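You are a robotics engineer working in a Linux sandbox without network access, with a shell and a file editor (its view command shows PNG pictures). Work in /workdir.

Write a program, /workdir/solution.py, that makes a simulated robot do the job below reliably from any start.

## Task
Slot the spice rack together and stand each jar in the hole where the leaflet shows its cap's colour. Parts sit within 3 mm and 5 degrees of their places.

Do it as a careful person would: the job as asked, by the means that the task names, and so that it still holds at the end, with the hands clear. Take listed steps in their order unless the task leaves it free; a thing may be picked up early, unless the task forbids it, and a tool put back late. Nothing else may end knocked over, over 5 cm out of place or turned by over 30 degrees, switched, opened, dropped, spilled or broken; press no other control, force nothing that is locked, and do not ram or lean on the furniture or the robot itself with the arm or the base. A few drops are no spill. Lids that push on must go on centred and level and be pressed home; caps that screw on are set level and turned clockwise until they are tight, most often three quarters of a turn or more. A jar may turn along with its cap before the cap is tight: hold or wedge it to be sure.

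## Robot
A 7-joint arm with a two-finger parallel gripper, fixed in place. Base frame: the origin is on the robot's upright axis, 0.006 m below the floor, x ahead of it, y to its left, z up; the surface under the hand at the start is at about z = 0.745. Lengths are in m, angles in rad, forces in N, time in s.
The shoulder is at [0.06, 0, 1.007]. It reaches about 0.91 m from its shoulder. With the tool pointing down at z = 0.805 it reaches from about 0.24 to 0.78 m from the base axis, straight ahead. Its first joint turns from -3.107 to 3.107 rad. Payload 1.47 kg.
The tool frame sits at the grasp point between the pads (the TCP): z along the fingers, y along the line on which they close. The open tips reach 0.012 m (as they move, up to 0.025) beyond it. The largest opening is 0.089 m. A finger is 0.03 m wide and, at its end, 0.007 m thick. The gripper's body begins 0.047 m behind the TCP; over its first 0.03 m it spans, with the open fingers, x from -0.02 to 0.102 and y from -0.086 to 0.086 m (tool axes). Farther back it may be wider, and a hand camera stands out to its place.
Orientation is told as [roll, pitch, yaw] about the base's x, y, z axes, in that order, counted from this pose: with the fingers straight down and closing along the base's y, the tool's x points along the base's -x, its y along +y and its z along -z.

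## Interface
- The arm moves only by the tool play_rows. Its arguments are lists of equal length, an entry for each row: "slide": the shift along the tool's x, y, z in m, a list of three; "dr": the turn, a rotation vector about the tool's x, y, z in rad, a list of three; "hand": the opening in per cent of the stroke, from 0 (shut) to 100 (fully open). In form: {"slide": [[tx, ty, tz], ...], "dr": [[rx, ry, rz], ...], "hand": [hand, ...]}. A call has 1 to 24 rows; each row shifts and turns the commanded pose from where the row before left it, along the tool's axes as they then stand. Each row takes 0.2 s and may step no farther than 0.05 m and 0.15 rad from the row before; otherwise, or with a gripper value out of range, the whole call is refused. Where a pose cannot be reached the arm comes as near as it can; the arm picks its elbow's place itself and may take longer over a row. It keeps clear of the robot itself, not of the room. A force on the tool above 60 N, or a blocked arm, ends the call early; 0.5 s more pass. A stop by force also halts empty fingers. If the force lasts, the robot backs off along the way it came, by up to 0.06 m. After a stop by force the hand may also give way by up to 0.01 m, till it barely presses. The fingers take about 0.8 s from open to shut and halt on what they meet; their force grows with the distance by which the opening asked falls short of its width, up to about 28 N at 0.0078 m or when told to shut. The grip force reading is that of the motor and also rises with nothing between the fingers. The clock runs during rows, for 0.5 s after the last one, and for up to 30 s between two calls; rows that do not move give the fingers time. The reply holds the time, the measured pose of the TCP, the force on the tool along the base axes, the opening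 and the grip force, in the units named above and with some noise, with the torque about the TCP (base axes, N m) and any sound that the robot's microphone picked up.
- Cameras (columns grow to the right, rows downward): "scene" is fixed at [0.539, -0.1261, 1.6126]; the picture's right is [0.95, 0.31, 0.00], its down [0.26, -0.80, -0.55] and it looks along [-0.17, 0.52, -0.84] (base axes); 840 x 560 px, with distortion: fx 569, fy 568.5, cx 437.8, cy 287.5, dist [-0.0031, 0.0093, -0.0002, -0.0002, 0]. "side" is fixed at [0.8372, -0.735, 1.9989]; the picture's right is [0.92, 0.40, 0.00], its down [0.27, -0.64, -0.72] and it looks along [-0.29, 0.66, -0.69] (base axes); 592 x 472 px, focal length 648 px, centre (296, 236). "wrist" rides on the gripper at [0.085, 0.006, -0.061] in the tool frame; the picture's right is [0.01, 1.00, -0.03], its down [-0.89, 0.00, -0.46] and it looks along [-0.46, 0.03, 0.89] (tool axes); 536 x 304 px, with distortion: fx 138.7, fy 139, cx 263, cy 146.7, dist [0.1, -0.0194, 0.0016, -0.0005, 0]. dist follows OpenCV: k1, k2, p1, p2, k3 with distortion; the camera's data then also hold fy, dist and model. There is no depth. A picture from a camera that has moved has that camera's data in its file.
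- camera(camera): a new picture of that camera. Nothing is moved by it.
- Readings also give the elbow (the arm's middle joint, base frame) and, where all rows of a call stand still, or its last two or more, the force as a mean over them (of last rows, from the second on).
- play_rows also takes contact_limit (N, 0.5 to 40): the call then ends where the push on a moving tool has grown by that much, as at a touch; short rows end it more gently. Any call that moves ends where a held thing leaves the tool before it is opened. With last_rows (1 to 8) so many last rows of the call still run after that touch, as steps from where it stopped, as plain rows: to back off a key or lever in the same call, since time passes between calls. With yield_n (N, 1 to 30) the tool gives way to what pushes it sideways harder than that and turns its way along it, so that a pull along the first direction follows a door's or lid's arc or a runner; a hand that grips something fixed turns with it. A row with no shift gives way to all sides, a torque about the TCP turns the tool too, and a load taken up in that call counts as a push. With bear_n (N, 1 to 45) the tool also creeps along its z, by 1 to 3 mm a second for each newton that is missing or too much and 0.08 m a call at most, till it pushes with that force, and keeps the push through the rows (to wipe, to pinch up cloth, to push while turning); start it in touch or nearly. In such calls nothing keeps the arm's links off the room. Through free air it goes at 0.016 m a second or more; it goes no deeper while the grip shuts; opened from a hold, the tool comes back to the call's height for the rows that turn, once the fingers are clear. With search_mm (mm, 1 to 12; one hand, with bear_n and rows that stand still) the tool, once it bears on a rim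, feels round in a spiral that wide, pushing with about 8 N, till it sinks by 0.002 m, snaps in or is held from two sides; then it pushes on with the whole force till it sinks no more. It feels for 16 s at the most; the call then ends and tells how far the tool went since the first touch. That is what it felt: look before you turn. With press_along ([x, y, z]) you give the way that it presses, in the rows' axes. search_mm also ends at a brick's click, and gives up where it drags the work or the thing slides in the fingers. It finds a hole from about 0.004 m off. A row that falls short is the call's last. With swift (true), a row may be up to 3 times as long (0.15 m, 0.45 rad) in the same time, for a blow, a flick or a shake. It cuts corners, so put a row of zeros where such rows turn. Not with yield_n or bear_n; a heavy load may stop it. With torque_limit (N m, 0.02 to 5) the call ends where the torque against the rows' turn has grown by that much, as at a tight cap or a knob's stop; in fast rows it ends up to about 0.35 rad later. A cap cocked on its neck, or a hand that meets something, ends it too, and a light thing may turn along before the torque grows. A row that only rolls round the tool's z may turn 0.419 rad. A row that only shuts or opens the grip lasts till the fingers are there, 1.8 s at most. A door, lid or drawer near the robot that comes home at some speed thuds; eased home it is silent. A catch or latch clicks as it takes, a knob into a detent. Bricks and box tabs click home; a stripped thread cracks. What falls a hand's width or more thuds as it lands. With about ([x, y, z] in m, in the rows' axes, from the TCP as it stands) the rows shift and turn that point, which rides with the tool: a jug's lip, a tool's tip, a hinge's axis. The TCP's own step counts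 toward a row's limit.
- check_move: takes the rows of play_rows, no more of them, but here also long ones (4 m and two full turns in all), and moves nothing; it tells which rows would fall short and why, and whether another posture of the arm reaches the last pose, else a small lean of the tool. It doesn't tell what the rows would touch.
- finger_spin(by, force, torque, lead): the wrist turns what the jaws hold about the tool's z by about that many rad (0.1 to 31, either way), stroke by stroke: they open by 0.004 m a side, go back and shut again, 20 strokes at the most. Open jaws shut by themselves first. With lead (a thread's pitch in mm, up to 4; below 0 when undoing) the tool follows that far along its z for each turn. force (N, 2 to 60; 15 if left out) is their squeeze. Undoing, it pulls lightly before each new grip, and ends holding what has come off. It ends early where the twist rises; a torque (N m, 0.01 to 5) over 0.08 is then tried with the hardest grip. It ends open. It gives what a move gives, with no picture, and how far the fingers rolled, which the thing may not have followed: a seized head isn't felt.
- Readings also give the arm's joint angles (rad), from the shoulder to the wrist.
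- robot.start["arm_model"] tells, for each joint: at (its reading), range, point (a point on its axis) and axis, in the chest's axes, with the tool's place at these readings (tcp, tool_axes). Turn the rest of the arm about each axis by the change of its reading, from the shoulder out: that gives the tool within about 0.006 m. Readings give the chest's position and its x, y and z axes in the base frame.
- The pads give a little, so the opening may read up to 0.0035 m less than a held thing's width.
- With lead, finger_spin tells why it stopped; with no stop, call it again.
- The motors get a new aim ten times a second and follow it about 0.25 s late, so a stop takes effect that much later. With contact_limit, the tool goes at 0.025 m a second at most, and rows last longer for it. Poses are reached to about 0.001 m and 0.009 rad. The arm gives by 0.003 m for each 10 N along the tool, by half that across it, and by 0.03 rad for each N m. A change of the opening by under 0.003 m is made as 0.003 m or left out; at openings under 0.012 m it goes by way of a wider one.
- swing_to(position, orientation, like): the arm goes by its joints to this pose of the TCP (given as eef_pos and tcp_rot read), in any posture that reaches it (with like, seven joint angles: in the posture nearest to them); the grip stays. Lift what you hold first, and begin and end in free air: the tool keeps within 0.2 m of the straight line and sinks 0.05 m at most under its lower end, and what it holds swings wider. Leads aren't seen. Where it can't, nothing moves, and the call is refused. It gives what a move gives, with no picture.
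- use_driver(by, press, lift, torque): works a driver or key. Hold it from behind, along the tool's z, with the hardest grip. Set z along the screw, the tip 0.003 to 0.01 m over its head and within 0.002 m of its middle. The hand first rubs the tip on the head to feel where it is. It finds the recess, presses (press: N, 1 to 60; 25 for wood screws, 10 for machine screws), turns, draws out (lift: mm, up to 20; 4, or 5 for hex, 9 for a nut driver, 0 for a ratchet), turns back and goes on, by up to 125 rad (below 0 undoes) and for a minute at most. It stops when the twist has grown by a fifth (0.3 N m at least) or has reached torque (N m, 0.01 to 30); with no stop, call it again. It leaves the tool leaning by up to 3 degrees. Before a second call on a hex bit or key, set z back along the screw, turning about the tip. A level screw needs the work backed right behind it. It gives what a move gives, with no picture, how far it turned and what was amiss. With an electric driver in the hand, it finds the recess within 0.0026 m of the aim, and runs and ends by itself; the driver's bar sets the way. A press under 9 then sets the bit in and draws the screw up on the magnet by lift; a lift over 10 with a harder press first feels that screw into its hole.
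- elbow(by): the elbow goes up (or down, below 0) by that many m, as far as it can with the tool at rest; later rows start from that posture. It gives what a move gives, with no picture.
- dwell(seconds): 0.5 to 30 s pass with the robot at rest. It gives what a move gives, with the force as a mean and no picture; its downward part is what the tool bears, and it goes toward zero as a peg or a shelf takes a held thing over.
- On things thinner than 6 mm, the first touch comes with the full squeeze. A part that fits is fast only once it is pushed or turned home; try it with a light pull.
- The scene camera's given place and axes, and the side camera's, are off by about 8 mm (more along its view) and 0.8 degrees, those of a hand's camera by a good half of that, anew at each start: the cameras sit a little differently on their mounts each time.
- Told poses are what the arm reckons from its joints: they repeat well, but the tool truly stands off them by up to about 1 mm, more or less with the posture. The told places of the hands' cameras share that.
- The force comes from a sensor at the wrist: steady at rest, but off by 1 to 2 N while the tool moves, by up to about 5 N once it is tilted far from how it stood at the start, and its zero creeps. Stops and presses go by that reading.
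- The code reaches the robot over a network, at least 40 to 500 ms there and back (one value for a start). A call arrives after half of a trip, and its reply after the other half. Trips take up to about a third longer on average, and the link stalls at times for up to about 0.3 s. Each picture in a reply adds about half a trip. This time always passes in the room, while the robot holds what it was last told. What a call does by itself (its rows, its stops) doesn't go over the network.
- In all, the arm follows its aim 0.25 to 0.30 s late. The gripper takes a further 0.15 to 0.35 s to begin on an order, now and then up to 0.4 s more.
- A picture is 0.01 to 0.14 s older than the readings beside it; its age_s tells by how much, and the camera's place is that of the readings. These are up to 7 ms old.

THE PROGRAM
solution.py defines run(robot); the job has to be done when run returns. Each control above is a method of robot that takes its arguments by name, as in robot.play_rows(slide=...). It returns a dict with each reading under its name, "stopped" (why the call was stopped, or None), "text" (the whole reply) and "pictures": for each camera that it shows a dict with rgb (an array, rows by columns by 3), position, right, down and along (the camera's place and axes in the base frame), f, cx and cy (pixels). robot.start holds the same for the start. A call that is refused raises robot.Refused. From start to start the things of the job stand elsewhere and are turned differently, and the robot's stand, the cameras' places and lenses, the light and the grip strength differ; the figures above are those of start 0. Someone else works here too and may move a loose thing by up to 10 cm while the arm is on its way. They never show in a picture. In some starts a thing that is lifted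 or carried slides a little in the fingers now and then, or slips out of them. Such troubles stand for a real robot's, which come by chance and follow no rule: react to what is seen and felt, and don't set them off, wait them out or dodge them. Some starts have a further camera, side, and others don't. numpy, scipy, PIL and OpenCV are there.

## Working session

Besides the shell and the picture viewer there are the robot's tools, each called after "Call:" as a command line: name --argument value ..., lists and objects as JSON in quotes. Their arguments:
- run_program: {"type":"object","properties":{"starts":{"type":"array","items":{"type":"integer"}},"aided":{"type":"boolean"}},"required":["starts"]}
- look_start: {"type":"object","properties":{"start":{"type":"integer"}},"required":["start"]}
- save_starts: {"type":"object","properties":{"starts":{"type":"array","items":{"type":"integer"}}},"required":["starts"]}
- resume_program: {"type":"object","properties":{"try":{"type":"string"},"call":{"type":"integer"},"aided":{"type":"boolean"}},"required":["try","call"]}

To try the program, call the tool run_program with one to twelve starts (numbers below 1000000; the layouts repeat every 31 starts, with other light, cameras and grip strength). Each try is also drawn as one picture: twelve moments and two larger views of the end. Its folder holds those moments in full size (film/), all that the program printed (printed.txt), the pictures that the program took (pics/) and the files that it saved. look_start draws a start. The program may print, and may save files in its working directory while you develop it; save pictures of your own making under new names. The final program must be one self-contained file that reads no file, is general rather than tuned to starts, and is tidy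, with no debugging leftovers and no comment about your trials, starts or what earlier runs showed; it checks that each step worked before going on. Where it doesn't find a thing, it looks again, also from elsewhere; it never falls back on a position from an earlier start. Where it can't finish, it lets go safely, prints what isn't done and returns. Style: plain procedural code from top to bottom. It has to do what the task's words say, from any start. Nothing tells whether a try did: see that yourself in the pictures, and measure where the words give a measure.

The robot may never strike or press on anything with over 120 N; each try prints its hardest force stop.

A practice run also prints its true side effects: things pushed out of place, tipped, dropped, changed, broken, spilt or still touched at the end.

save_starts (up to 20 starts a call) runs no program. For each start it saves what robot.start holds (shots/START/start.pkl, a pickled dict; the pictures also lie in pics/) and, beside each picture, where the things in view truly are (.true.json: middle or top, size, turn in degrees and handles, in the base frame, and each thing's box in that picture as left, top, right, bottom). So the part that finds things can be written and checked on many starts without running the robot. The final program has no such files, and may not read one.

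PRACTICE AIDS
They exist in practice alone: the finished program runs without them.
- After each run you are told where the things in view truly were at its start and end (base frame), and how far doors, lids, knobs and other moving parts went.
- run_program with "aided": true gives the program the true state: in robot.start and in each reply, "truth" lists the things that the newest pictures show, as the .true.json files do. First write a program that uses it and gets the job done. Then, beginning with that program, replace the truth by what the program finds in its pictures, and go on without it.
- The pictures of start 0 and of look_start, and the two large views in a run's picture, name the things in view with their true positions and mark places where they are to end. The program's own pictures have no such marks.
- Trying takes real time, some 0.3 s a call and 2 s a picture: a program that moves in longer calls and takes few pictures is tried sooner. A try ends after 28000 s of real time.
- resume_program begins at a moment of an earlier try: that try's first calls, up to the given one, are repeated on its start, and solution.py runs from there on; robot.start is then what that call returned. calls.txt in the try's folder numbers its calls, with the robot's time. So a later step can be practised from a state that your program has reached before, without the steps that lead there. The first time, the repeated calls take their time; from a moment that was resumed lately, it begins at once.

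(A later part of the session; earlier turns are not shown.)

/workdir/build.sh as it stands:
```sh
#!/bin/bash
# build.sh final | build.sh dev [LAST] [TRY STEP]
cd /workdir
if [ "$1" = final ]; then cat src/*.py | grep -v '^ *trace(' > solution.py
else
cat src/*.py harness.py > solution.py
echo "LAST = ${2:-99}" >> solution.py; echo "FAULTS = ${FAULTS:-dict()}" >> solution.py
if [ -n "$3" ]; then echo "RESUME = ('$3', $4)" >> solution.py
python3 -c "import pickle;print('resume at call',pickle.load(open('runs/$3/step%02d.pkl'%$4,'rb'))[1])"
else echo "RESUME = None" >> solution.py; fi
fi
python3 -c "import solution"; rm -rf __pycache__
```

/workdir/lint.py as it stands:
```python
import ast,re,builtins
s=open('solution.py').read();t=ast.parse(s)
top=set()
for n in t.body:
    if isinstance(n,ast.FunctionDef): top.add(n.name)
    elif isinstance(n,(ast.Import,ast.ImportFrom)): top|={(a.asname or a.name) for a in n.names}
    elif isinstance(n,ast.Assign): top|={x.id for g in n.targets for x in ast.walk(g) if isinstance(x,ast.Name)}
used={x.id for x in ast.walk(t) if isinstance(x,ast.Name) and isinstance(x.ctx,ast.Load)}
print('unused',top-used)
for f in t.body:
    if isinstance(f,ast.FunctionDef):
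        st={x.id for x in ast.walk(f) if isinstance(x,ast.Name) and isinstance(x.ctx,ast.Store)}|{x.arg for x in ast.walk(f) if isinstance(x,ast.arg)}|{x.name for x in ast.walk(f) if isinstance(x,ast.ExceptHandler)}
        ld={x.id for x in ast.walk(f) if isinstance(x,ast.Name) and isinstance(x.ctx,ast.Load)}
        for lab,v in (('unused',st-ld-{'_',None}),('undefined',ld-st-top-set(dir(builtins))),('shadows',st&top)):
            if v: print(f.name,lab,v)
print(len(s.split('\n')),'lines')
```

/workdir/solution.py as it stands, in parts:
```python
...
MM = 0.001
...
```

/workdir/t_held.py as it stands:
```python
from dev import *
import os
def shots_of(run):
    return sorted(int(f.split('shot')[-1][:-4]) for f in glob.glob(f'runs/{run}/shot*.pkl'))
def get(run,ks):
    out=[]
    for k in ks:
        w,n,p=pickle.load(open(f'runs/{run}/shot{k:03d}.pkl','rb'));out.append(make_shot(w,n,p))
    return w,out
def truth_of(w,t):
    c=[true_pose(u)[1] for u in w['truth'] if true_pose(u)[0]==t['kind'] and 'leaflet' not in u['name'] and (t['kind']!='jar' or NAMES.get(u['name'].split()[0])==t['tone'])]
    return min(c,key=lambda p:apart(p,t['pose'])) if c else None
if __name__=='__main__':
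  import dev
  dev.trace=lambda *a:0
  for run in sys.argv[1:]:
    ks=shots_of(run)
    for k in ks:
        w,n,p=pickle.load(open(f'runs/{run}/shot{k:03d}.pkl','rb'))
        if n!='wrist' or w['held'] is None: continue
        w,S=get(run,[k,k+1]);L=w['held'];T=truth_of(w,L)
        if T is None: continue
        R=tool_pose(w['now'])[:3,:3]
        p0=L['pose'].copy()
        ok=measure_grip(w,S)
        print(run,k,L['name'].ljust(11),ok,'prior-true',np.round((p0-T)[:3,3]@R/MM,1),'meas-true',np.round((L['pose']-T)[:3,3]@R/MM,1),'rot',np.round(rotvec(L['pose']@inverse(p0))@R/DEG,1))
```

```bash
sleep 280; sed -n 24,28p /tmp/s1.txt; tail -n +16 /tmp/s2.txt; cd /workdir; cp -r src v/src_045; ./build.sh final; python3 lint.py; awk 'length>120' solution.py; ./build.sh dev
```

```text
041_start24 0 0 0 0 0(11/2) 0 0 0 0 0 0 3 2 2 2 3 head 0 bend 0.21 36s []
041_start25 0 0 1 0 0 0 0 0 0 0 0 0 3 3 3 3 head 0 bend 0.22 32s []
041_start26 0 0 0 0 0(8/1) 0 0 0 3 0 0 0 2 2 2 2 head 0 bend 0.44 34s []
041_start27 0 18 0 0 0(6/1) 0 3 3 11 3 3 0 2 2 2 head 179 bend 0.30 110s ['drawn 0.046', 'black jar: no plan [[0.67, 0.94]]']
041_start28 14 0 0 0 6(4/0) 0 0 0 0 0 0 3 2 2 2 1 head 0 bend 0.22 32s []
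039_start140 0 0 0 0 0(8/1) 0 0 0 0 0 0 0 2 2 2 2 head 1 bend 0.48 37s []
039_start141 0 0 1 0 0 0 0 3 0 3 0 0 2 3 3 0 head 0 bend 0.21 35s []
039_start142 0 0 0 0 0(9/1) 0 0 0 0 0 0 3 2 2 2 2 head 0 bend 0.24 37s []
038_start112 0 0 1 0 0 0 0 3 0 0 0 0 3 3 3 3 head 1 bend 0.20 33s []
038_start113 0 0 1 0 0(10/2) 0 0 0 0 0 0 3 3 2(12/2) 6 3 head 0 bend 0.13 33s []
039_start145 0 0 0 0 0(6/1) 0 0 3 0 0 0 0 2 2 2 1 head 0 bend 0.42 34s []
041_start22 0 0 0 0 0(10/2) 0 0 1 0 0 0 0 2 2 2 3 head 0 bend 0.39 33s []
041_start23 0 0 1 0 0 0 0 0 0 0 3 0 2 3 3 0 head 1 bend 0.39 30s []
041_start24 0 0 0 0 0(11/2) 0 2 0 0 0 0 0 2 2 2 3 head 0 bend 0.39 34s []
041_start25 0 0 1 0 0 0 0 5 0 0 0 0 3 3 3 3 head 0 bend 0.31 30s []
041_start26 0 0 0 0 0(8/1) 0 0 0 0 0 0 0 2 6 2 2 head 1 bend 0.23 34s []
041_start27 0 0 0 0 0(6/1) 0 0 0 3 0 0 0 2 2 2 5 head 45 bend 0.31 29s []
041_start28 0 0 0 0 6(4/1) 0 0 3 0 0 0 0 2 2 2 1 head 0 bend 0.53 36s []
041_start29 0 0 0 0 0(8/1) 0 3 0 0 0 0 0 2 2 3(11/1) 7 head 0 bend 0.18 35s []
041_start30 0 0 0 0 0(8/1) 0 0 0 0 3 0 0 2 6 2 2 head 1 bend 0.17 30s []
unused {'run'}
1868 lines
```

Call:
run_program --starts '[146,147,148,149,150,151,152,153,154,156,162,164]' --aided true

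```text
start 146: the program ran to its end; ended at 477 s after 133 calls; force stops 0; side effects: none; picture: runs/046_start146/film.png
truly, at the start (base frame, m): spice rack foot middle [0.339, 0.47, 0.754], turned -42.0 degrees; stepped side middle [0.082, 0.492, 0.806], turned 131.0 degrees; jar holder middle [0.046, 0.648, 0.764], turned 36.0 degrees; stepped side middle [0.194, 0.589, 0.806], turned 131.0 degrees; jar holder middle [0.496, 0.254, 0.764], turned 35.0 degrees; riser board middle [0.441, 0.299, 0.784], turned -132.0 degrees; step shelf middle [0.098, 0.587, 0.764], turned 41.0 degrees; basil jar middle [0.279, 0.369, 0.795], turned -161.0 degrees; chilli jar middle [0.389, 0.104, 0.788], turned -145.0 degrees; cumin jar middle [0.442, 0.536, 0.788], turned -144.0 degrees; sumac jar middle [0.532, 0.501, 0.788], turned -102.0 degrees; ginger jar middle [0.3, 0.253, 0.795], turned 175.0 degrees; paprika jar middle [0.166, 0.358, 0.795], turned 47.0 degrees; garlic jar middle [0.209, 0.306, 0.795], turned 115.0 degrees; salt jar middle [0.253, 0.272, 0.795], turned 146.0 degrees; turmeric jar middle [0.344, 0.306, 0.795], turned 34.0 degrees
truly, at the end (base frame, m): spice rack foot middle [0.339, 0.47, 0.754], turned -42.0 degrees; stepped side middle [0.082, 0.492, 0.806], turned 131.0 degrees; jar holder middle [0.046, 0.648, 0.764], turned 36.0 degrees; stepped side middle [0.194, 0.589, 0.806], turned 131.0 degrees; jar holder middle [0.496, 0.254, 0.764], turned 35.0 degrees; riser board middle [0.441, 0.299, 0.784], turned -132.0 degrees; step shelf middle [0.098, 0.587, 0.764], turned 41.0 degrees; basil jar middle [0.279, 0.369, 0.795], turned -161.0 degrees; chilli jar middle [0.389, 0.104, 0.788], turned -145.0 degrees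; cumin jar middle [0.442, 0.536, 0.788], turned -144.0 degrees; sumac jar middle [0.532, 0.501, 0.788], turned -102.0 degrees; ginger jar middle [0.3, 0.253, 0.795], turned 175.0 degrees; paprika jar middle [0.166, 0.358, 0.795], turned 47.0 degrees; garlic jar middle [0.209, 0.306, 0.795], turned 115.0 degrees; salt jar middle [0.253, 0.272, 0.795], turned 146.0 degrees; turmeric jar middle [0.344, 0.306, 0.795], turned 34.0 degrees
Setback: the leaflet's plan cannot be read.
Setback: the leaflet's plan cannot be read.
Setback: the leaflet's plan cannot be read.
Not done: the rack and the jars, as the table could not be made out.

start 147: the program ran to its end; ended at 820 s after 399 calls; force stops 0; side effects: none; picture: runs/046_start147/film.png
truly, at the start (base frame, m): spice rack foot middle [0.527, 0.122, 0.751], turned -87.0 degrees; stepped side middle [0.334, 0.324, 0.806], turned 90.0 degrees; jar holder middle [0.415, 0.476, 0.762], turned 3.0 degrees; stepped side middle [0.492, 0.325, 0.806], turned 90.0 degrees; jar holder middle [0.414, 0.389, 0.762], turned -179.0 degrees; riser board middle [0.496, -0.062, 0.782], turned 179.0 degrees; step shelf middle [0.492, -0.134, 0.762], turned -180.0 degrees; basil jar middle [0.333, 0.127, 0.794], turned 127.0 degrees; chilli jar middle [0.371, -0.211, 0.786], turned -115.0 degrees; cumin jar middle [0.388, 0.117, 0.794], turned 124.0 degrees; garlic jar middle [0.396, 0.009, 0.794], turned -91.0 degrees; ginger jar middle [0.335, 0.046, 0.794], turned 94.0 degrees; paprika jar middle [0.694, 0.149, 0.786], turned -7.0 degrees; turmeric jar middle [0.381, 0.219, 0.794], turned 7.0 degrees; salt jar middle [0.335, 0.185, 0.794], turned -6.0 degrees; sumac jar middle [0.298, -0.09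, 0.786], turned 10.0 degrees
truly, at the end (base frame, m): spice rack foot middle [0.529, 0.124, 0.751], turned -87.0 degrees; stepped side middle [0.536, -0.005, 0.804], turned -87.0 degrees; jar holder middle [0.491, 0.122, 0.793], turned 93.0 degrees; stepped side middle [0.522, 0.253, 0.804], turned -87.0 degrees; jar holder middle [0.567, 0.127, 0.848], turned -87.0 degrees; riser board middle [0.546, 0.126, 0.78], turned -87.0 degrees; step shelf middle [0.567, 0.126, 0.816], turned -87.0 degrees; basil jar middle [0.561, 0.222, 0.864], turned -157.0 degrees; chilli jar middle [0.566, 0.175, 0.864], turned -4.0 degrees; cumin jar middle [0.568, 0.126, 0.864], turned -174.0 degrees; garlic jar middle [0.57, 0.078, 0.864], turned -7.0 degrees; ginger jar middle [0.573, 0.031, 0.864], turned 8.0 degrees; paprika jar middle [0.486, 0.217, 0.805], turned 123.0 degrees; turmeric jar middle [0.489, 0.17, 0.805], turned 37.0 degrees; salt jar middle [0.492, 0.122, 0.805], turned 90.0 degrees; sumac jar middle [0.494, 0.076, 0.805], turned 86.0 degrees
The rack is built and each jar stands in its hole.

start 148: the program ran to its end; ended at 836 s after 421 calls; force stops 0; side effects: none; picture: runs/046_start148/film.png
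truly, at the start (base frame, m): spice rack foot middle [0.441, 0.364, 0.75], turned -34.0 degrees; stepped side middle [0.187, 0.401, 0.802], turned 130.0 degrees; jar holder middle [0.265, 0.226, 0.76], turned 123.0 degrees; stepped side middle [0.301, 0.497, 0.802], turned 130.0 degrees; jar holder middle [0.206, 0.493, 0.76], turned 39.0 degrees; riser board middle [0.312, 0.274, 0.779], turned 133.0 degrees; step shelf middle [0.15, 0.557, 0.76], turned 36.0 degrees; basil jar middle [0.388, 0.059, 0.791], turned -166.0 degrees; chilli jar middle [0.497, 0.052, 0.791], turned 38.0 degrees; cumin jar middle [0.584, 0.395, 0.783], turned 162.0 degrees; sumac jar middle [0.484, 0.142, 0.791], turned -22.0 degrees; ginger jar middle [0.573, 0.135, 0.791], turned -71.0 degrees; paprika jar middle [0.705, 0.214, 0.783], turned 5.0 degrees; garlic jar middle [0.543, 0.073, 0.791], turned -61.0 degrees; salt jar middle [0.605, 0.211, 0.791], turned -70.0 degrees; turmeric jar middle [0.455, -0.002, 0.791], turned 75.0 degrees
truly, at the end (base frame, m): spice rack foot middle [0.442, 0.365, 0.75], turned -34.0 degrees; stepped side middle [0.342, 0.432, 0.8], turned -34.0 degrees; jar holder middle [0.463, 0.395, 0.841], turned -34.0 degrees; stepped side middle [0.543, 0.298, 0.8], turned -34.0 degrees; jar holder middle [0.423, 0.336, 0.789], turned -34.0 degrees; riser board middle [0.451, 0.378, 0.777], turned 146.0 degrees; step shelf middle [0.462, 0.395, 0.811], turned 146.0 degrees; basil jar middle [0.389, 0.445, 0.856], turned 174.0 degrees; chilli jar middle [0.426, 0.419, 0.856], turned 0.0 degrees; cumin jar middle [0.464, 0.396, 0.856], turned 86.0 degrees; sumac jar middle [0.501, 0.371, 0.856], turned -76.0 degrees; ginger jar middle [0.536, 0.345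, 0.856], turned -115.0 degrees; paprika jar middle [0.349, 0.385, 0.801], turned -109.0 degrees; garlic jar middle [0.384, 0.36, 0.801], turned -68.0 degrees; salt jar middle [0.422, 0.336, 0.801], turned 25.0 degrees; turmeric jar middle [0.46, 0.312, 0.801], turned 75.0 degrees
The rack is built and each jar stands in its hole.

start 149: the program ran to its end; ended at 967 s after 416 calls; force stops 0; side effects: none; picture: runs/046_start149/film.png
truly, at the start (base frame, m): spice rack foot middle [0.517, 0.255, 0.75], turned -86.0 degrees; stepped side middle [0.327, 0.439, 0.805], turned 92.0 degrees; jar holder middle [0.301, 0.252, 0.761], turned 82.0 degrees; stepped side middle [0.486, 0.433, 0.805], turned 93.0 degrees; jar holder middle [0.406, 0.51, 0.761], turned 11.0 degrees; riser board middle [0.37, 0.254, 0.781], turned 89.0 degrees; step shelf middle [0.4, 0.594, 0.761], turned 10.0 degrees; salt jar middle [0.47, -0.019, 0.793], turned 83.0 degrees; chilli jar middle [0.287, -0.033, 0.785], turned 39.0 degrees; cumin jar middle [0.674, -0.023, 0.785], turned 158.0 degrees; pepper jar middle [0.573, -0.047, 0.793], turned -118.0 degrees; ginger jar middle [0.565, 0.017, 0.793], turned -16.0 degrees; paprika jar middle [0.672, 0.06, 0.785], turned -43.0 degrees; sumac jar middle [0.382, 0.06, 0.793], turned 97.0 degrees; basil jar middle [0.285, 0.067, 0.785], turned 94.0 degrees; garlic jar middle [0.433, 0.039, 0.793], turned 162.0 degrees
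truly, at the end (base frame, m): spice rack foot middle [0.517, 0.256, 0.75], turned -85.0 degrees; stepped side middle [0.528, 0.13, 0.803], turned -85.0 degrees; jar holder middle [0.555, 0.259, 0.846], turned 95.0 degrees; stepped side middle [0.507, 0.382, 0.803], turned -85.0 degrees; jar holder middle [0.481, 0.253, 0.792], turned 95.0 degrees; riser board middle [0.534, 0.257, 0.779], turned 95.0 degrees; step shelf middle [0.554, 0.259, 0.814], turned 95.0 degrees; salt jar middle [0.548, 0.352, 0.862], turned 119.0 degrees; chilli jar middle [0.552, 0.306, 0.862], turned 43.0 degrees; cumin jar middle [0.555, 0.259, 0.862], turned -115.0 degrees; pepper jar middle [0.559, 0.212, 0.862], turned 6.0 degrees; ginger jar middle [0.564, 0.165, 0.862], turned 71.0 degrees; paprika jar middle [0.473, 0.346, 0.804], turned 132.0 degrees; sumac jar middle [0.477, 0.299, 0.804], turned -171.0 degrees; basil jar middle [0.481, 0.253, 0.804], turned -123.0 degrees; garlic jar middle [0.485, 0.206, 0.804], turned -138.0 degrees
The rack is built and each jar stands in its hole.

start 150: the program ran to its end; ended at 857 s after 407 calls; force stops 0; side effects: none; picture: runs/046_start150/film.png
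truly, at the start (base frame, m): spice rack foot middle [0.37, 0.388, 0.741], turned -42.0 degrees; stepped side middle [0.163, 0.451, 0.791], turned 133.0 degrees; jar holder middle [0.121, 0.605, 0.75], turned -134.0 degrees; stepped side middle [0.269, 0.55, 0.791], turned 133.0 degrees; jar holder middle [0.239, 0.261, 0.75], turned 133.0 degrees; riser board middle [0.291, 0.307, 0.769], turned 135.0 degrees; step shelf middle [0.174, 0.545, 0.75], turned -138.0 degrees; salt jar middle [0.599, 0.226, 0.78], turned -110.0 degrees; chilli jar middle [0.451, 0.017, 0.773], turned 126.0 degrees; cumin jar middle [0.684, 0.36, 0.773], turned 178.0 degrees; pepper jar middle [0.527, 0.15, 0.78], turned 145.0 degrees; ginger jar middle [0.486, 0.21, 0.78], turned 43.0 degrees; paprika jar middle [0.542, 0.456, 0.773], turned 25.0 degrees; sumac jar middle [0.552, 0.302, 0.78], turned 2.0 degrees; basil jar middle [0.367, 0.054, 0.773], turned 13.0 degrees; garlic jar middle [0.475, 0.138, 0.78], turned -152.0 degrees
truly, at the end (base frame, m): spice rack foot middle [0.371, 0.39, 0.741], turned -42.0 degrees; stepped side middle [0.458, 0.311, 0.789], turned -42.0 degrees; jar holder middle [0.348, 0.365, 0.779], turned 138.0 degrees; stepped side middle [0.284, 0.469, 0.789], turned -42.0 degrees; jar holder middle [0.394, 0.416, 0.829], turned -42.0 degrees; riser board middle [0.381, 0.401, 0.767], turned 138.0 degrees; step shelf middle [0.395, 0.416, 0.8], turned 138.0 degrees; salt jar middle [0.33, 0.474, 0.844], turned -11.0 degrees; chilli jar middle [0.363, 0.445, 0.844], turned -97.0 degrees; cumin jar middle [0.395, 0.417, 0.844], turned -74.0 degrees; pepper jar middle [0.428, 0.387, 0.844], turned 82.0 degrees; ginger jar middle [0.459, 0.358, 0.844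], turned -18.0 degrees; paprika jar middle [0.285, 0.424, 0.79], turned 60.0 degrees; sumac jar middle [0.316, 0.395, 0.79], turned 78.0 degrees; basil jar middle [0.347, 0.364, 0.79], turned 110.0 degrees; garlic jar middle [0.38, 0.335, 0.79], turned -179.0 degrees
The rack is built and each jar stands in its hole.

start 151: the program ran to its end; ended at 904 s after 452 calls; force stops 0; side effects: none; picture: runs/046_start151/film.png
truly, at the start (base frame, m): spice rack foot middle [0.488, 0.502, 0.749], turned -50.0 degrees; stepped side middle [0.282, 0.545, 0.798], turned 134.0 degrees; jar holder middle [0.237, 0.692, 0.759], turned -143.0 degrees; stepped side middle [0.383, 0.643, 0.798], turned 134.0 degrees; jar holder middle [0.37, 0.363, 0.759], turned 128.0 degrees; riser board middle [0.399, 0.406, 0.777], turned 123.0 degrees; step shelf middle [0.289, 0.631, 0.759], turned 42.0 degrees; basil jar middle [0.523, 0.204, 0.788], turned -56.0 degrees; chilli jar middle [0.691, 0.37, 0.788], turned 8.0 degrees; cumin jar middle [0.711, 0.508, 0.781], turned 131.0 degrees; sumac jar middle [0.704, 0.211, 0.781], turned 117.0 degrees; ginger jar middle [0.652, 0.278, 0.788], turned -125.0 degrees; paprika jar middle [0.589, 0.144, 0.788], turned 148.0 degrees; garlic jar middle [0.536, 0.237, 0.788], turned 30.0 degrees; salt jar middle [0.599, 0.282, 0.788], turned -18.0 degrees; turmeric jar middle [0.6, 0.194, 0.788], turned -60.0 degrees
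truly, at the end (base frame, m): spice rack foot middle [0.49, 0.503, 0.749], turned -49.0 degrees; stepped side middle [0.565, 0.416, 0.797], turned -49.0 degrees; jar holder middle [0.466, 0.481, 0.787], turned 131.0 degrees; stepped side middle [0.416, 0.59, 0.797], turned -49.0 degrees; jar holder middle [0.517, 0.525, 0.836], turned 131.0 degrees; riser board middle [0.502, 0.513, 0.775], turned 131.0 degrees; step shelf middle [0.516, 0.525, 0.807], turned -49.0 degrees; basil jar middle [0.462, 0.59, 0.85], turned -78.0 degrees; chilli jar middle [0.489, 0.556, 0.85], turned 108.0 degrees; cumin jar middle [0.516, 0.525, 0.85], turned -131.0 degrees; sumac jar middle [0.546, 0.493, 0.85], turned -132.0 degrees; ginger jar middle [0.573, 0.46, 0.85], turned 162.0 degrees; paprika jar middle [0.41, 0.546, 0.798], turned 168.0 degrees; garlic jar middle [0.437, 0.513, 0.798], turned -14.0 degrees; salt jar middle [0.466, 0.481, 0.798], turned 57.0 degrees; turmeric jar middle [0.494, 0.449, 0.798], turned 25.0 degrees
Setback: the riser has slipped out of the fingers.
The rack is built and each jar stands in its hole.

start 152: the program ran to its end; ended at 780 s after 412 calls; force stops 0; side effects: none; picture: runs/046_start152/film.png
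truly, at the start (base frame, m): spice rack foot middle [0.257, 0.556, 0.756], turned -25.0 degrees; stepped side middle [0.014, 0.598, 0.804], turned 141.0 degrees; jar holder middle [-0.047, 0.734, 0.765], turned 44.0 degrees; stepped side middle [0.102, 0.706, 0.804], turned 141.0 degrees; jar holder middle [0.015, 0.689, 0.765], turned -131.0 degrees; riser board middle [0.143, 0.455, 0.783], turned 135.0 degrees; step shelf middle [0.098, 0.414, 0.765], turned -49.0 degrees; turmeric jar middle [0.39, 0.323, 0.794], turned 67.0 degrees; chilli jar middle [0.257, 0.221, 0.787], turned -5.0 degrees; cumin jar middle [0.36, 0.363, 0.794], turned 84.0 degrees; salt jar middle [0.261, 0.306, 0.794], turned -81.0 degrees; ginger jar middle [0.407, 0.401, 0.794], turned -36.0 degrees; paprika jar middle [0.552, 0.523, 0.787], turned -179.0 degrees; basil jar middle [0.375, 0.206, 0.787], turned -133.0 degrees; sumac jar middle [0.466, 0.441, 0.794], turned 56.0 degrees; garlic jar middle [0.331, 0.292, 0.794], turned -173.0 degrees
truly, at the end (base frame, m): spice rack foot middle [0.259, 0.556, 0.756], turned -25.0 degrees; stepped side middle [0.362, 0.509, 0.802], turned -25.0 degrees; jar holder middle [0.245, 0.526, 0.793], turned -25.0 degrees; stepped side middle [0.156, 0.604, 0.802], turned -25.0 degrees; jar holder middle [0.273, 0.587, 0.841], turned 155.0 degrees; riser board middle [0.265, 0.57, 0.781], turned 155.0 degrees; step shelf middle [0.273, 0.587, 0.813], turned 155.0 degrees; turmeric jar middle [0.198, 0.622, 0.855], turned -118.0 degrees; chilli jar middle [0.234, 0.605, 0.855], turned 105.0 degrees; cumin jar middle [0.275, 0.587, 0.855], turned -163.0 degrees; salt jar middle [0.311, 0.569, 0.855], turned -160.0 degrees; ginger jar middle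 [0.349, 0.551, 0.855], turned -109.0 degrees; paprika jar middle [0.17, 0.562, 0.804], turned -144.0 degrees; basil jar middle [0.206, 0.545, 0.804], turned -37.0 degrees; sumac jar middle [0.245, 0.528, 0.804], turned 112.0 degrees; garlic jar middle [0.283, 0.508, 0.804], turned -92.0 degrees
The rack is built and each jar stands in its hole.

start 153: the program ran to its end; ended at 938 s after 466 calls; force stops 0; side effects: none; picture: runs/046_start153/film.png
truly, at the start (base frame, m): spice rack foot middle [0.406, 0.43, 0.747], turned -54.0 degrees; stepped side middle [0.206, 0.513, 0.797], turned 138.0 degrees; jar holder middle [0.251, 0.307, 0.756], turned -64.0 degrees; stepped side middle [0.303, 0.62, 0.797], turned 138.0 degrees; jar holder middle [0.208, 0.605, 0.756], turned -134.0 degrees; riser board middle [0.31, 0.345, 0.775], turned 126.0 degrees; step shelf middle [0.149, 0.657, 0.756], turned -138.0 degrees; pepper jar middle [0.764, 0.42, 0.779], turned -74.0 degrees; chilli jar middle [0.53, 0.291, 0.787], turned -80.0 degrees; cumin jar middle [0.423, 0.652, 0.779], turned 49.0 degrees; turmeric jar middle [0.47, 0.202, 0.787], turned 32.0 degrees; ginger jar middle [0.451, 0.129, 0.787], turned -121.0 degrees; paprika jar middle [0.587, 0.417, 0.779], turned 159.0 degrees; garlic jar middle [0.429, 0.081, 0.787], turned -180.0 degrees; salt jar middle [0.504, 0.167, 0.787], turned 136.0 degrees; basil jar middle [0.334, 0.157, 0.779], turned 132.0 degrees
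truly, at the end (base frame, m): spice rack foot middle [0.407, 0.43, 0.747], turned -54.0 degrees; stepped side middle [0.476, 0.336, 0.795], turned -54.0 degrees; jar holder middle [0.435, 0.451, 0.835], turned -54.0 degrees; stepped side middle [0.338, 0.525, 0.795], turned -54.0 degrees; jar holder middle [0.38, 0.41, 0.785], turned -54.0 degrees; riser board middle [0.419, 0.44, 0.773], turned 126.0 degrees; step shelf middle [0.435, 0.451, 0.806], turned -54.0 degrees; pepper jar middle [0.385, 0.52, 0.849], turned -101.0 degrees; chilli jar middle [0.41, 0.485, 0.849], turned 55.0 degrees; cumin jar middle [0.436, 0.451, 0.849], turned 121.0 degrees; turmeric jar middle [0.461, 0.416, 0.849], turned -173.0 degrees; ginger jar middle [0.487, 0.382, 0.849], turned -30.0 degrees; paprika jar middle [0.329, 0.481, 0.796], turned -170.0 degrees; garlic jar middle [0.354, 0.446, 0.796], turned -97.0 degrees; salt jar middle [0.38, 0.411, 0.796], turned -147.0 degrees; basil jar middle [0.405, 0.377, 0.796], turned -158.0 degrees
Setback: the shelf has slipped out of the fingers.
The rack is built and each jar stands in its hole.

start 154: the program ran to its end; ended at 905 s after 453 calls; force stops 0; side effects: none; picture: runs/046_start154/film.png
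truly, at the start (base frame, m): spice rack foot middle [0.391, 0.573, 0.752], turned -34.0 degrees; stepped side middle [0.184, 0.569, 0.803], turned 147.0 degrees; jar holder middle [0.281, 0.394, 0.762], turned 140.0 degrees; stepped side middle [0.263, 0.69, 0.803], turned 147.0 degrees; jar holder middle [0.172, 0.66, 0.762], turned -127.0 degrees; riser board middle [0.315, 0.448, 0.781], turned 145.0 degrees; step shelf middle [0.104, 0.703, 0.762], turned 59.0 degrees; salt jar middle [0.507, 0.357, 0.792], turned 54.0 degrees; chilli jar middle [0.497, 0.189, 0.792], turned 80.0 degrees; cumin jar middle [0.458, 0.314, 0.792], turned 78.0 degrees; pepper jar middle [0.533, 0.646, 0.784], turned -102.0 degrees; ginger jar middle [0.556, 0.326, 0.792], turned 35.0 degrees; paprika jar middle [0.698, 0.358, 0.784], turned 36.0 degrees; sumac jar middle [0.544, 0.451, 0.792], turned 78.0 degrees; basil jar middle [0.68, 0.54, 0.784], turned -52.0 degrees; garlic jar middle [0.521, 0.275, 0.792], turned 150.0 degrees
truly, at the end (base frame, m): spice rack foot middle [0.389, 0.569, 0.752], turned -32.0 degrees; stepped side middle [0.489, 0.506, 0.801], turned -32.0 degrees; jar holder middle [0.408, 0.599, 0.841], turned -32.0 degrees; stepped side middle [0.29, 0.633, 0.801], turned -32.0 degrees; jar holder middle [0.371, 0.54, 0.791], turned 148.0 degrees; riser board middle [0.397, 0.582, 0.779], turned 148.0 degrees; step shelf middle [0.408, 0.599, 0.812], turned 148.0 degrees; salt jar middle [0.335, 0.646, 0.856], turned -153.0 degrees; chilli jar middle [0.373, 0.621, 0.856], turned -167.0 degrees; cumin jar middle [0.41, 0.599, 0.856], turned 179.0 degrees; pepper jar middle [0.446, 0.576, 0.856], turned -28.0 degrees; ginger jar middle [0.483,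 0.553, 0.856], turned -22.0 degrees; paprika jar middle [0.296, 0.588, 0.802], turned 71.0 degrees; sumac jar middle [0.334, 0.565, 0.802], turned 150.0 degrees; basil jar middle [0.371, 0.54, 0.802], turned 53.0 degrees; garlic jar middle [0.408, 0.516, 0.802], turned -118.0 degrees
The rack is built and each jar stands in its hole.

start 156: the program ran to its end; ended at 887 s after 413 calls; force stops 0; side effects: none; picture: runs/046_start156/film.png
truly, at the start (base frame, m): spice rack foot middle [0.333, 0.508, 0.744], turned -48.0 degrees; stepped side middle [0.092, 0.535, 0.794], turned 133.0 degrees; jar holder middle [0.053, 0.687, 0.754], turned -134.0 degrees; stepped side middle [0.196, 0.633, 0.794], turned 133.0 degrees; jar holder middle [0.178, 0.37, 0.754], turned -48.0 degrees; riser board middle [0.22, 0.405, 0.773], turned 129.0 degrees; step shelf middle [0.108, 0.627, 0.754], turned 50.0 degrees; basil jar middle [0.295, 0.237, 0.784], turned -124.0 degrees; chilli jar middle [0.394, 0.118, 0.776], turned -115.0 degrees; cumin jar middle [0.539, 0.486, 0.776], turned 68.0 degrees; garlic jar middle [0.482, 0.422, 0.784], turned 78.0 degrees; ginger jar middle [0.432, 0.301, 0.784], turned -36.0 degrees; paprika jar middle [0.607, 0.393, 0.776], turned 26.0 degrees; turmeric jar middle [0.385, 0.333, 0.784], turned 66.0 degrees; salt jar middle [0.403, 0.224, 0.784], turned -38.0 degrees; sumac jar middle [0.357, 0.268, 0.784], turned 174.0 degrees
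truly, at the end (base frame, m): spice rack foot middle [0.333, 0.509, 0.744], turned -48.0 degrees; stepped side middle [0.412, 0.424, 0.793], turned -48.0 degrees; jar holder middle [0.309, 0.486, 0.783], turned -48.0 degrees; stepped side middle [0.255, 0.595, 0.793], turned -48.0 degrees; jar holder middle [0.359, 0.532, 0.832], turned -48.0 degrees; riser board middle [0.344, 0.52, 0.771], turned 133.0 degrees; step shelf middle [0.359, 0.533, 0.803], turned -48.0 degrees; basil jar middle [0.301, 0.596, 0.847], turned -52.0 degrees; chilli jar middle [0.331, 0.564, 0.847], turned 3.0 degrees; cumin jar middle [0.359, 0.532, 0.847], turned 161.0 degrees; garlic jar middle [0.388, 0.5, 0.847], turned -123.0 degrees; ginger jar middle [0.417, 0.469, 0.847], turned 98.0 degrees; paprika jar middle [0.251, 0.55, 0.794], turned 70.0 degrees; turmeric jar middle [0.279, 0.518, 0.794], turned 133.0 degrees; salt jar middle [0.308, 0.487, 0.794], turned 67.0 degrees; sumac jar middle [0.337, 0.455, 0.794], turned -119.0 degrees
The rack is built and each jar stands in its hole.

start 162: the program ran to its end; ended at 936 s after 454 calls; force stops 0; side effects: none; picture: runs/046_start162/film.png
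truly, at the start (base frame, m): spice rack foot middle [0.262, 0.476, 0.752], turned -33.0 degrees; stepped side middle [-0.011, 0.481, 0.802], turned 138.0 degrees; jar holder middle [-0.055, 0.623, 0.761], turned -131.0 degrees; stepped side middle [0.101, 0.591, 0.802], turned 141.0 degrees; jar holder middle [0.005, 0.572, 0.761], turned -134.0 degrees; riser board middle [0.203, 0.365, 0.78], turned 137.0 degrees; step shelf middle [0.16, 0.32, 0.761], turned -45.0 degrees; sumac jar middle [0.482, 0.401, 0.792], turned -114.0 degrees; chilli jar middle [0.274, 0.139, 0.784], turned -169.0 degrees; cumin jar middle [0.369, 0.576, 0.784], turned -162.0 degrees; garlic jar middle [0.345, 0.244, 0.792], turned -147.0 degrees; ginger jar middle [0.371, 0.3, 0.792], turned 155.0 degrees; paprika jar middle [0.593, 0.496, 0.784], turned -31.0 degrees; salt jar middle [0.422, 0.362, 0.792], turned 113.0 degrees; pepper jar middle [0.439, 0.256, 0.792], turned -71.0 degrees; basil jar middle [0.333, 0.113, 0.784], turned -50.0 degrees
truly, at the end (base frame, m): spice rack foot middle [0.263, 0.478, 0.752], turned -33.0 degrees; stepped side middle [0.361, 0.414, 0.8], turned -33.0 degrees; jar holder middle [0.244, 0.45, 0.79], turned -33.0 degrees; stepped side middle [0.164, 0.542, 0.8], turned -33.0 degrees; jar holder middle [0.282, 0.508, 0.84], turned -33.0 degrees; riser board middle [0.271, 0.49, 0.778], turned 147.0 degrees; step shelf middle [0.282, 0.508, 0.811], turned -33.0 degrees; sumac jar middle [0.209, 0.555, 0.855], turned -32.0 degrees; chilli jar middle [0.246, 0.531, 0.855], turned -42.0 degrees; cumin jar middle [0.281, 0.509, 0.855], turned -71.0 degrees; garlic jar middle [0.318, 0.485, 0.855], turned -44.0 degrees; ginger jar middle [0.354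, 0.462, 0.855], turned 83.0 degrees; paprika jar middle [0.171, 0.496, 0.801], turned -3.0 degrees; salt jar middle [0.208, 0.474, 0.801], turned -170.0 degrees; pepper jar middle [0.245, 0.45, 0.801], turned 17.0 degrees; basil jar middle [0.281, 0.427, 0.801], turned 51.0 degrees
The rack is built and each jar stands in its hole.

start 164: the program ran to its end; ended at 1684 s after 465 calls; force stops 0; side effects: none; picture: runs/046_start164/film.png
truly, at the start (base frame, m): spice rack foot middle [0.28, 0.551, 0.752], turned -46.0 degrees; stepped side middle [-0.004, 0.564, 0.804], turned 135.0 degrees; jar holder middle [-0.051, 0.717, 0.762], turned 55.0 degrees; stepped side middle [0.084, 0.671, 0.804], turned 136.0 degrees; jar holder middle [0.006, 0.66, 0.762], turned 53.0 degrees; riser board middle [0.17, 0.436, 0.782], turned 140.0 degrees; step shelf middle [0.124, 0.382, 0.762], turned -35.0 degrees; salt jar middle [0.41, 0.296, 0.793], turned 60.0 degrees; chilli jar middle [0.377, 0.356, 0.793], turned 121.0 degrees; cumin jar middle [0.367, 0.685, 0.785], turned 12.0 degrees; pepper jar middle [0.445, 0.539, 0.785], turned -159.0 degrees; ginger jar middle [0.362, 0.269, 0.793], turned 113.0 degrees; paprika jar middle [0.62, 0.498, 0.785], turned -169.0 degrees; sumac jar middle [0.232, 0.23, 0.785], turned -16.0 degrees; basil jar middle [0.523, 0.311, 0.785], turned 92.0 degrees; garlic jar middle [0.324, 0.199, 0.793], turned 3.0 degrees
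truly, at the end (base frame, m): spice rack foot middle [0.338, 0.586, 0.752], turned -62.0 degrees; stepped side middle [0.396, 0.478, 0.802], turned -62.0 degrees; jar holder middle [-0.051, 0.717, 0.762], turned 55.0 degrees; stepped side middle [0.282, 0.692, 0.802], turned -62.0 degrees; jar holder middle [0.006, 0.66, 0.762], turned 53.0 degrees; riser board middle [0.366, 0.564, 0.812], turned -63.0 degrees; step shelf middle [0.124, 0.384, 0.762], turned -35.0 degrees; salt jar middle [0.41, 0.296, 0.793], turned 60.0 degrees; chilli jar middle [0.377, 0.356, 0.793], turned 121.0 degrees; cumin jar middle [0.381, 0.69, 0.785], turned 14.0 degrees; pepper jar middle [0.459, 0.544, 0.785], turned -160.0 degrees; ginger jar middle [0.362, 0.269, 0.793], turned 113.0 degrees; paprika jar middle [0.62, 0.498, 0.785], turned -169.0 degrees; sumac jar middle [0.232, 0.23, 0.785], turned -16.0 degrees; basil jar middle [0.523, 0.311, 0.785], turned 92.0 degrees; garlic jar middle [0.324, 0.199, 0.793], turned 3.0 degrees
Setback: the side has slipped out of the fingers.
Setback: the riser has slipped out of the fingers.
Setback: the riser has slipped out of the fingers.
Setback: the fingers met something on their way to the riser.
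Setback: the riser is not to be seen.
Setback: the riser is not to be seen.
Setback: the riser is not to be seen.
Setback: the riser is not to be seen.
Setback: the rack is not where it was.
Setback: the riser is not to be seen.
Setback: the riser is not to be seen.
Setback: the riser is not to be seen.
Setback: the riser is not to be seen.
Not done: riser, shelf, holder, holder, blue jar, orange jar, brown jar, black jar, teal jar, red jar, purple jar, green jar, pink jar, yellow jar.
```

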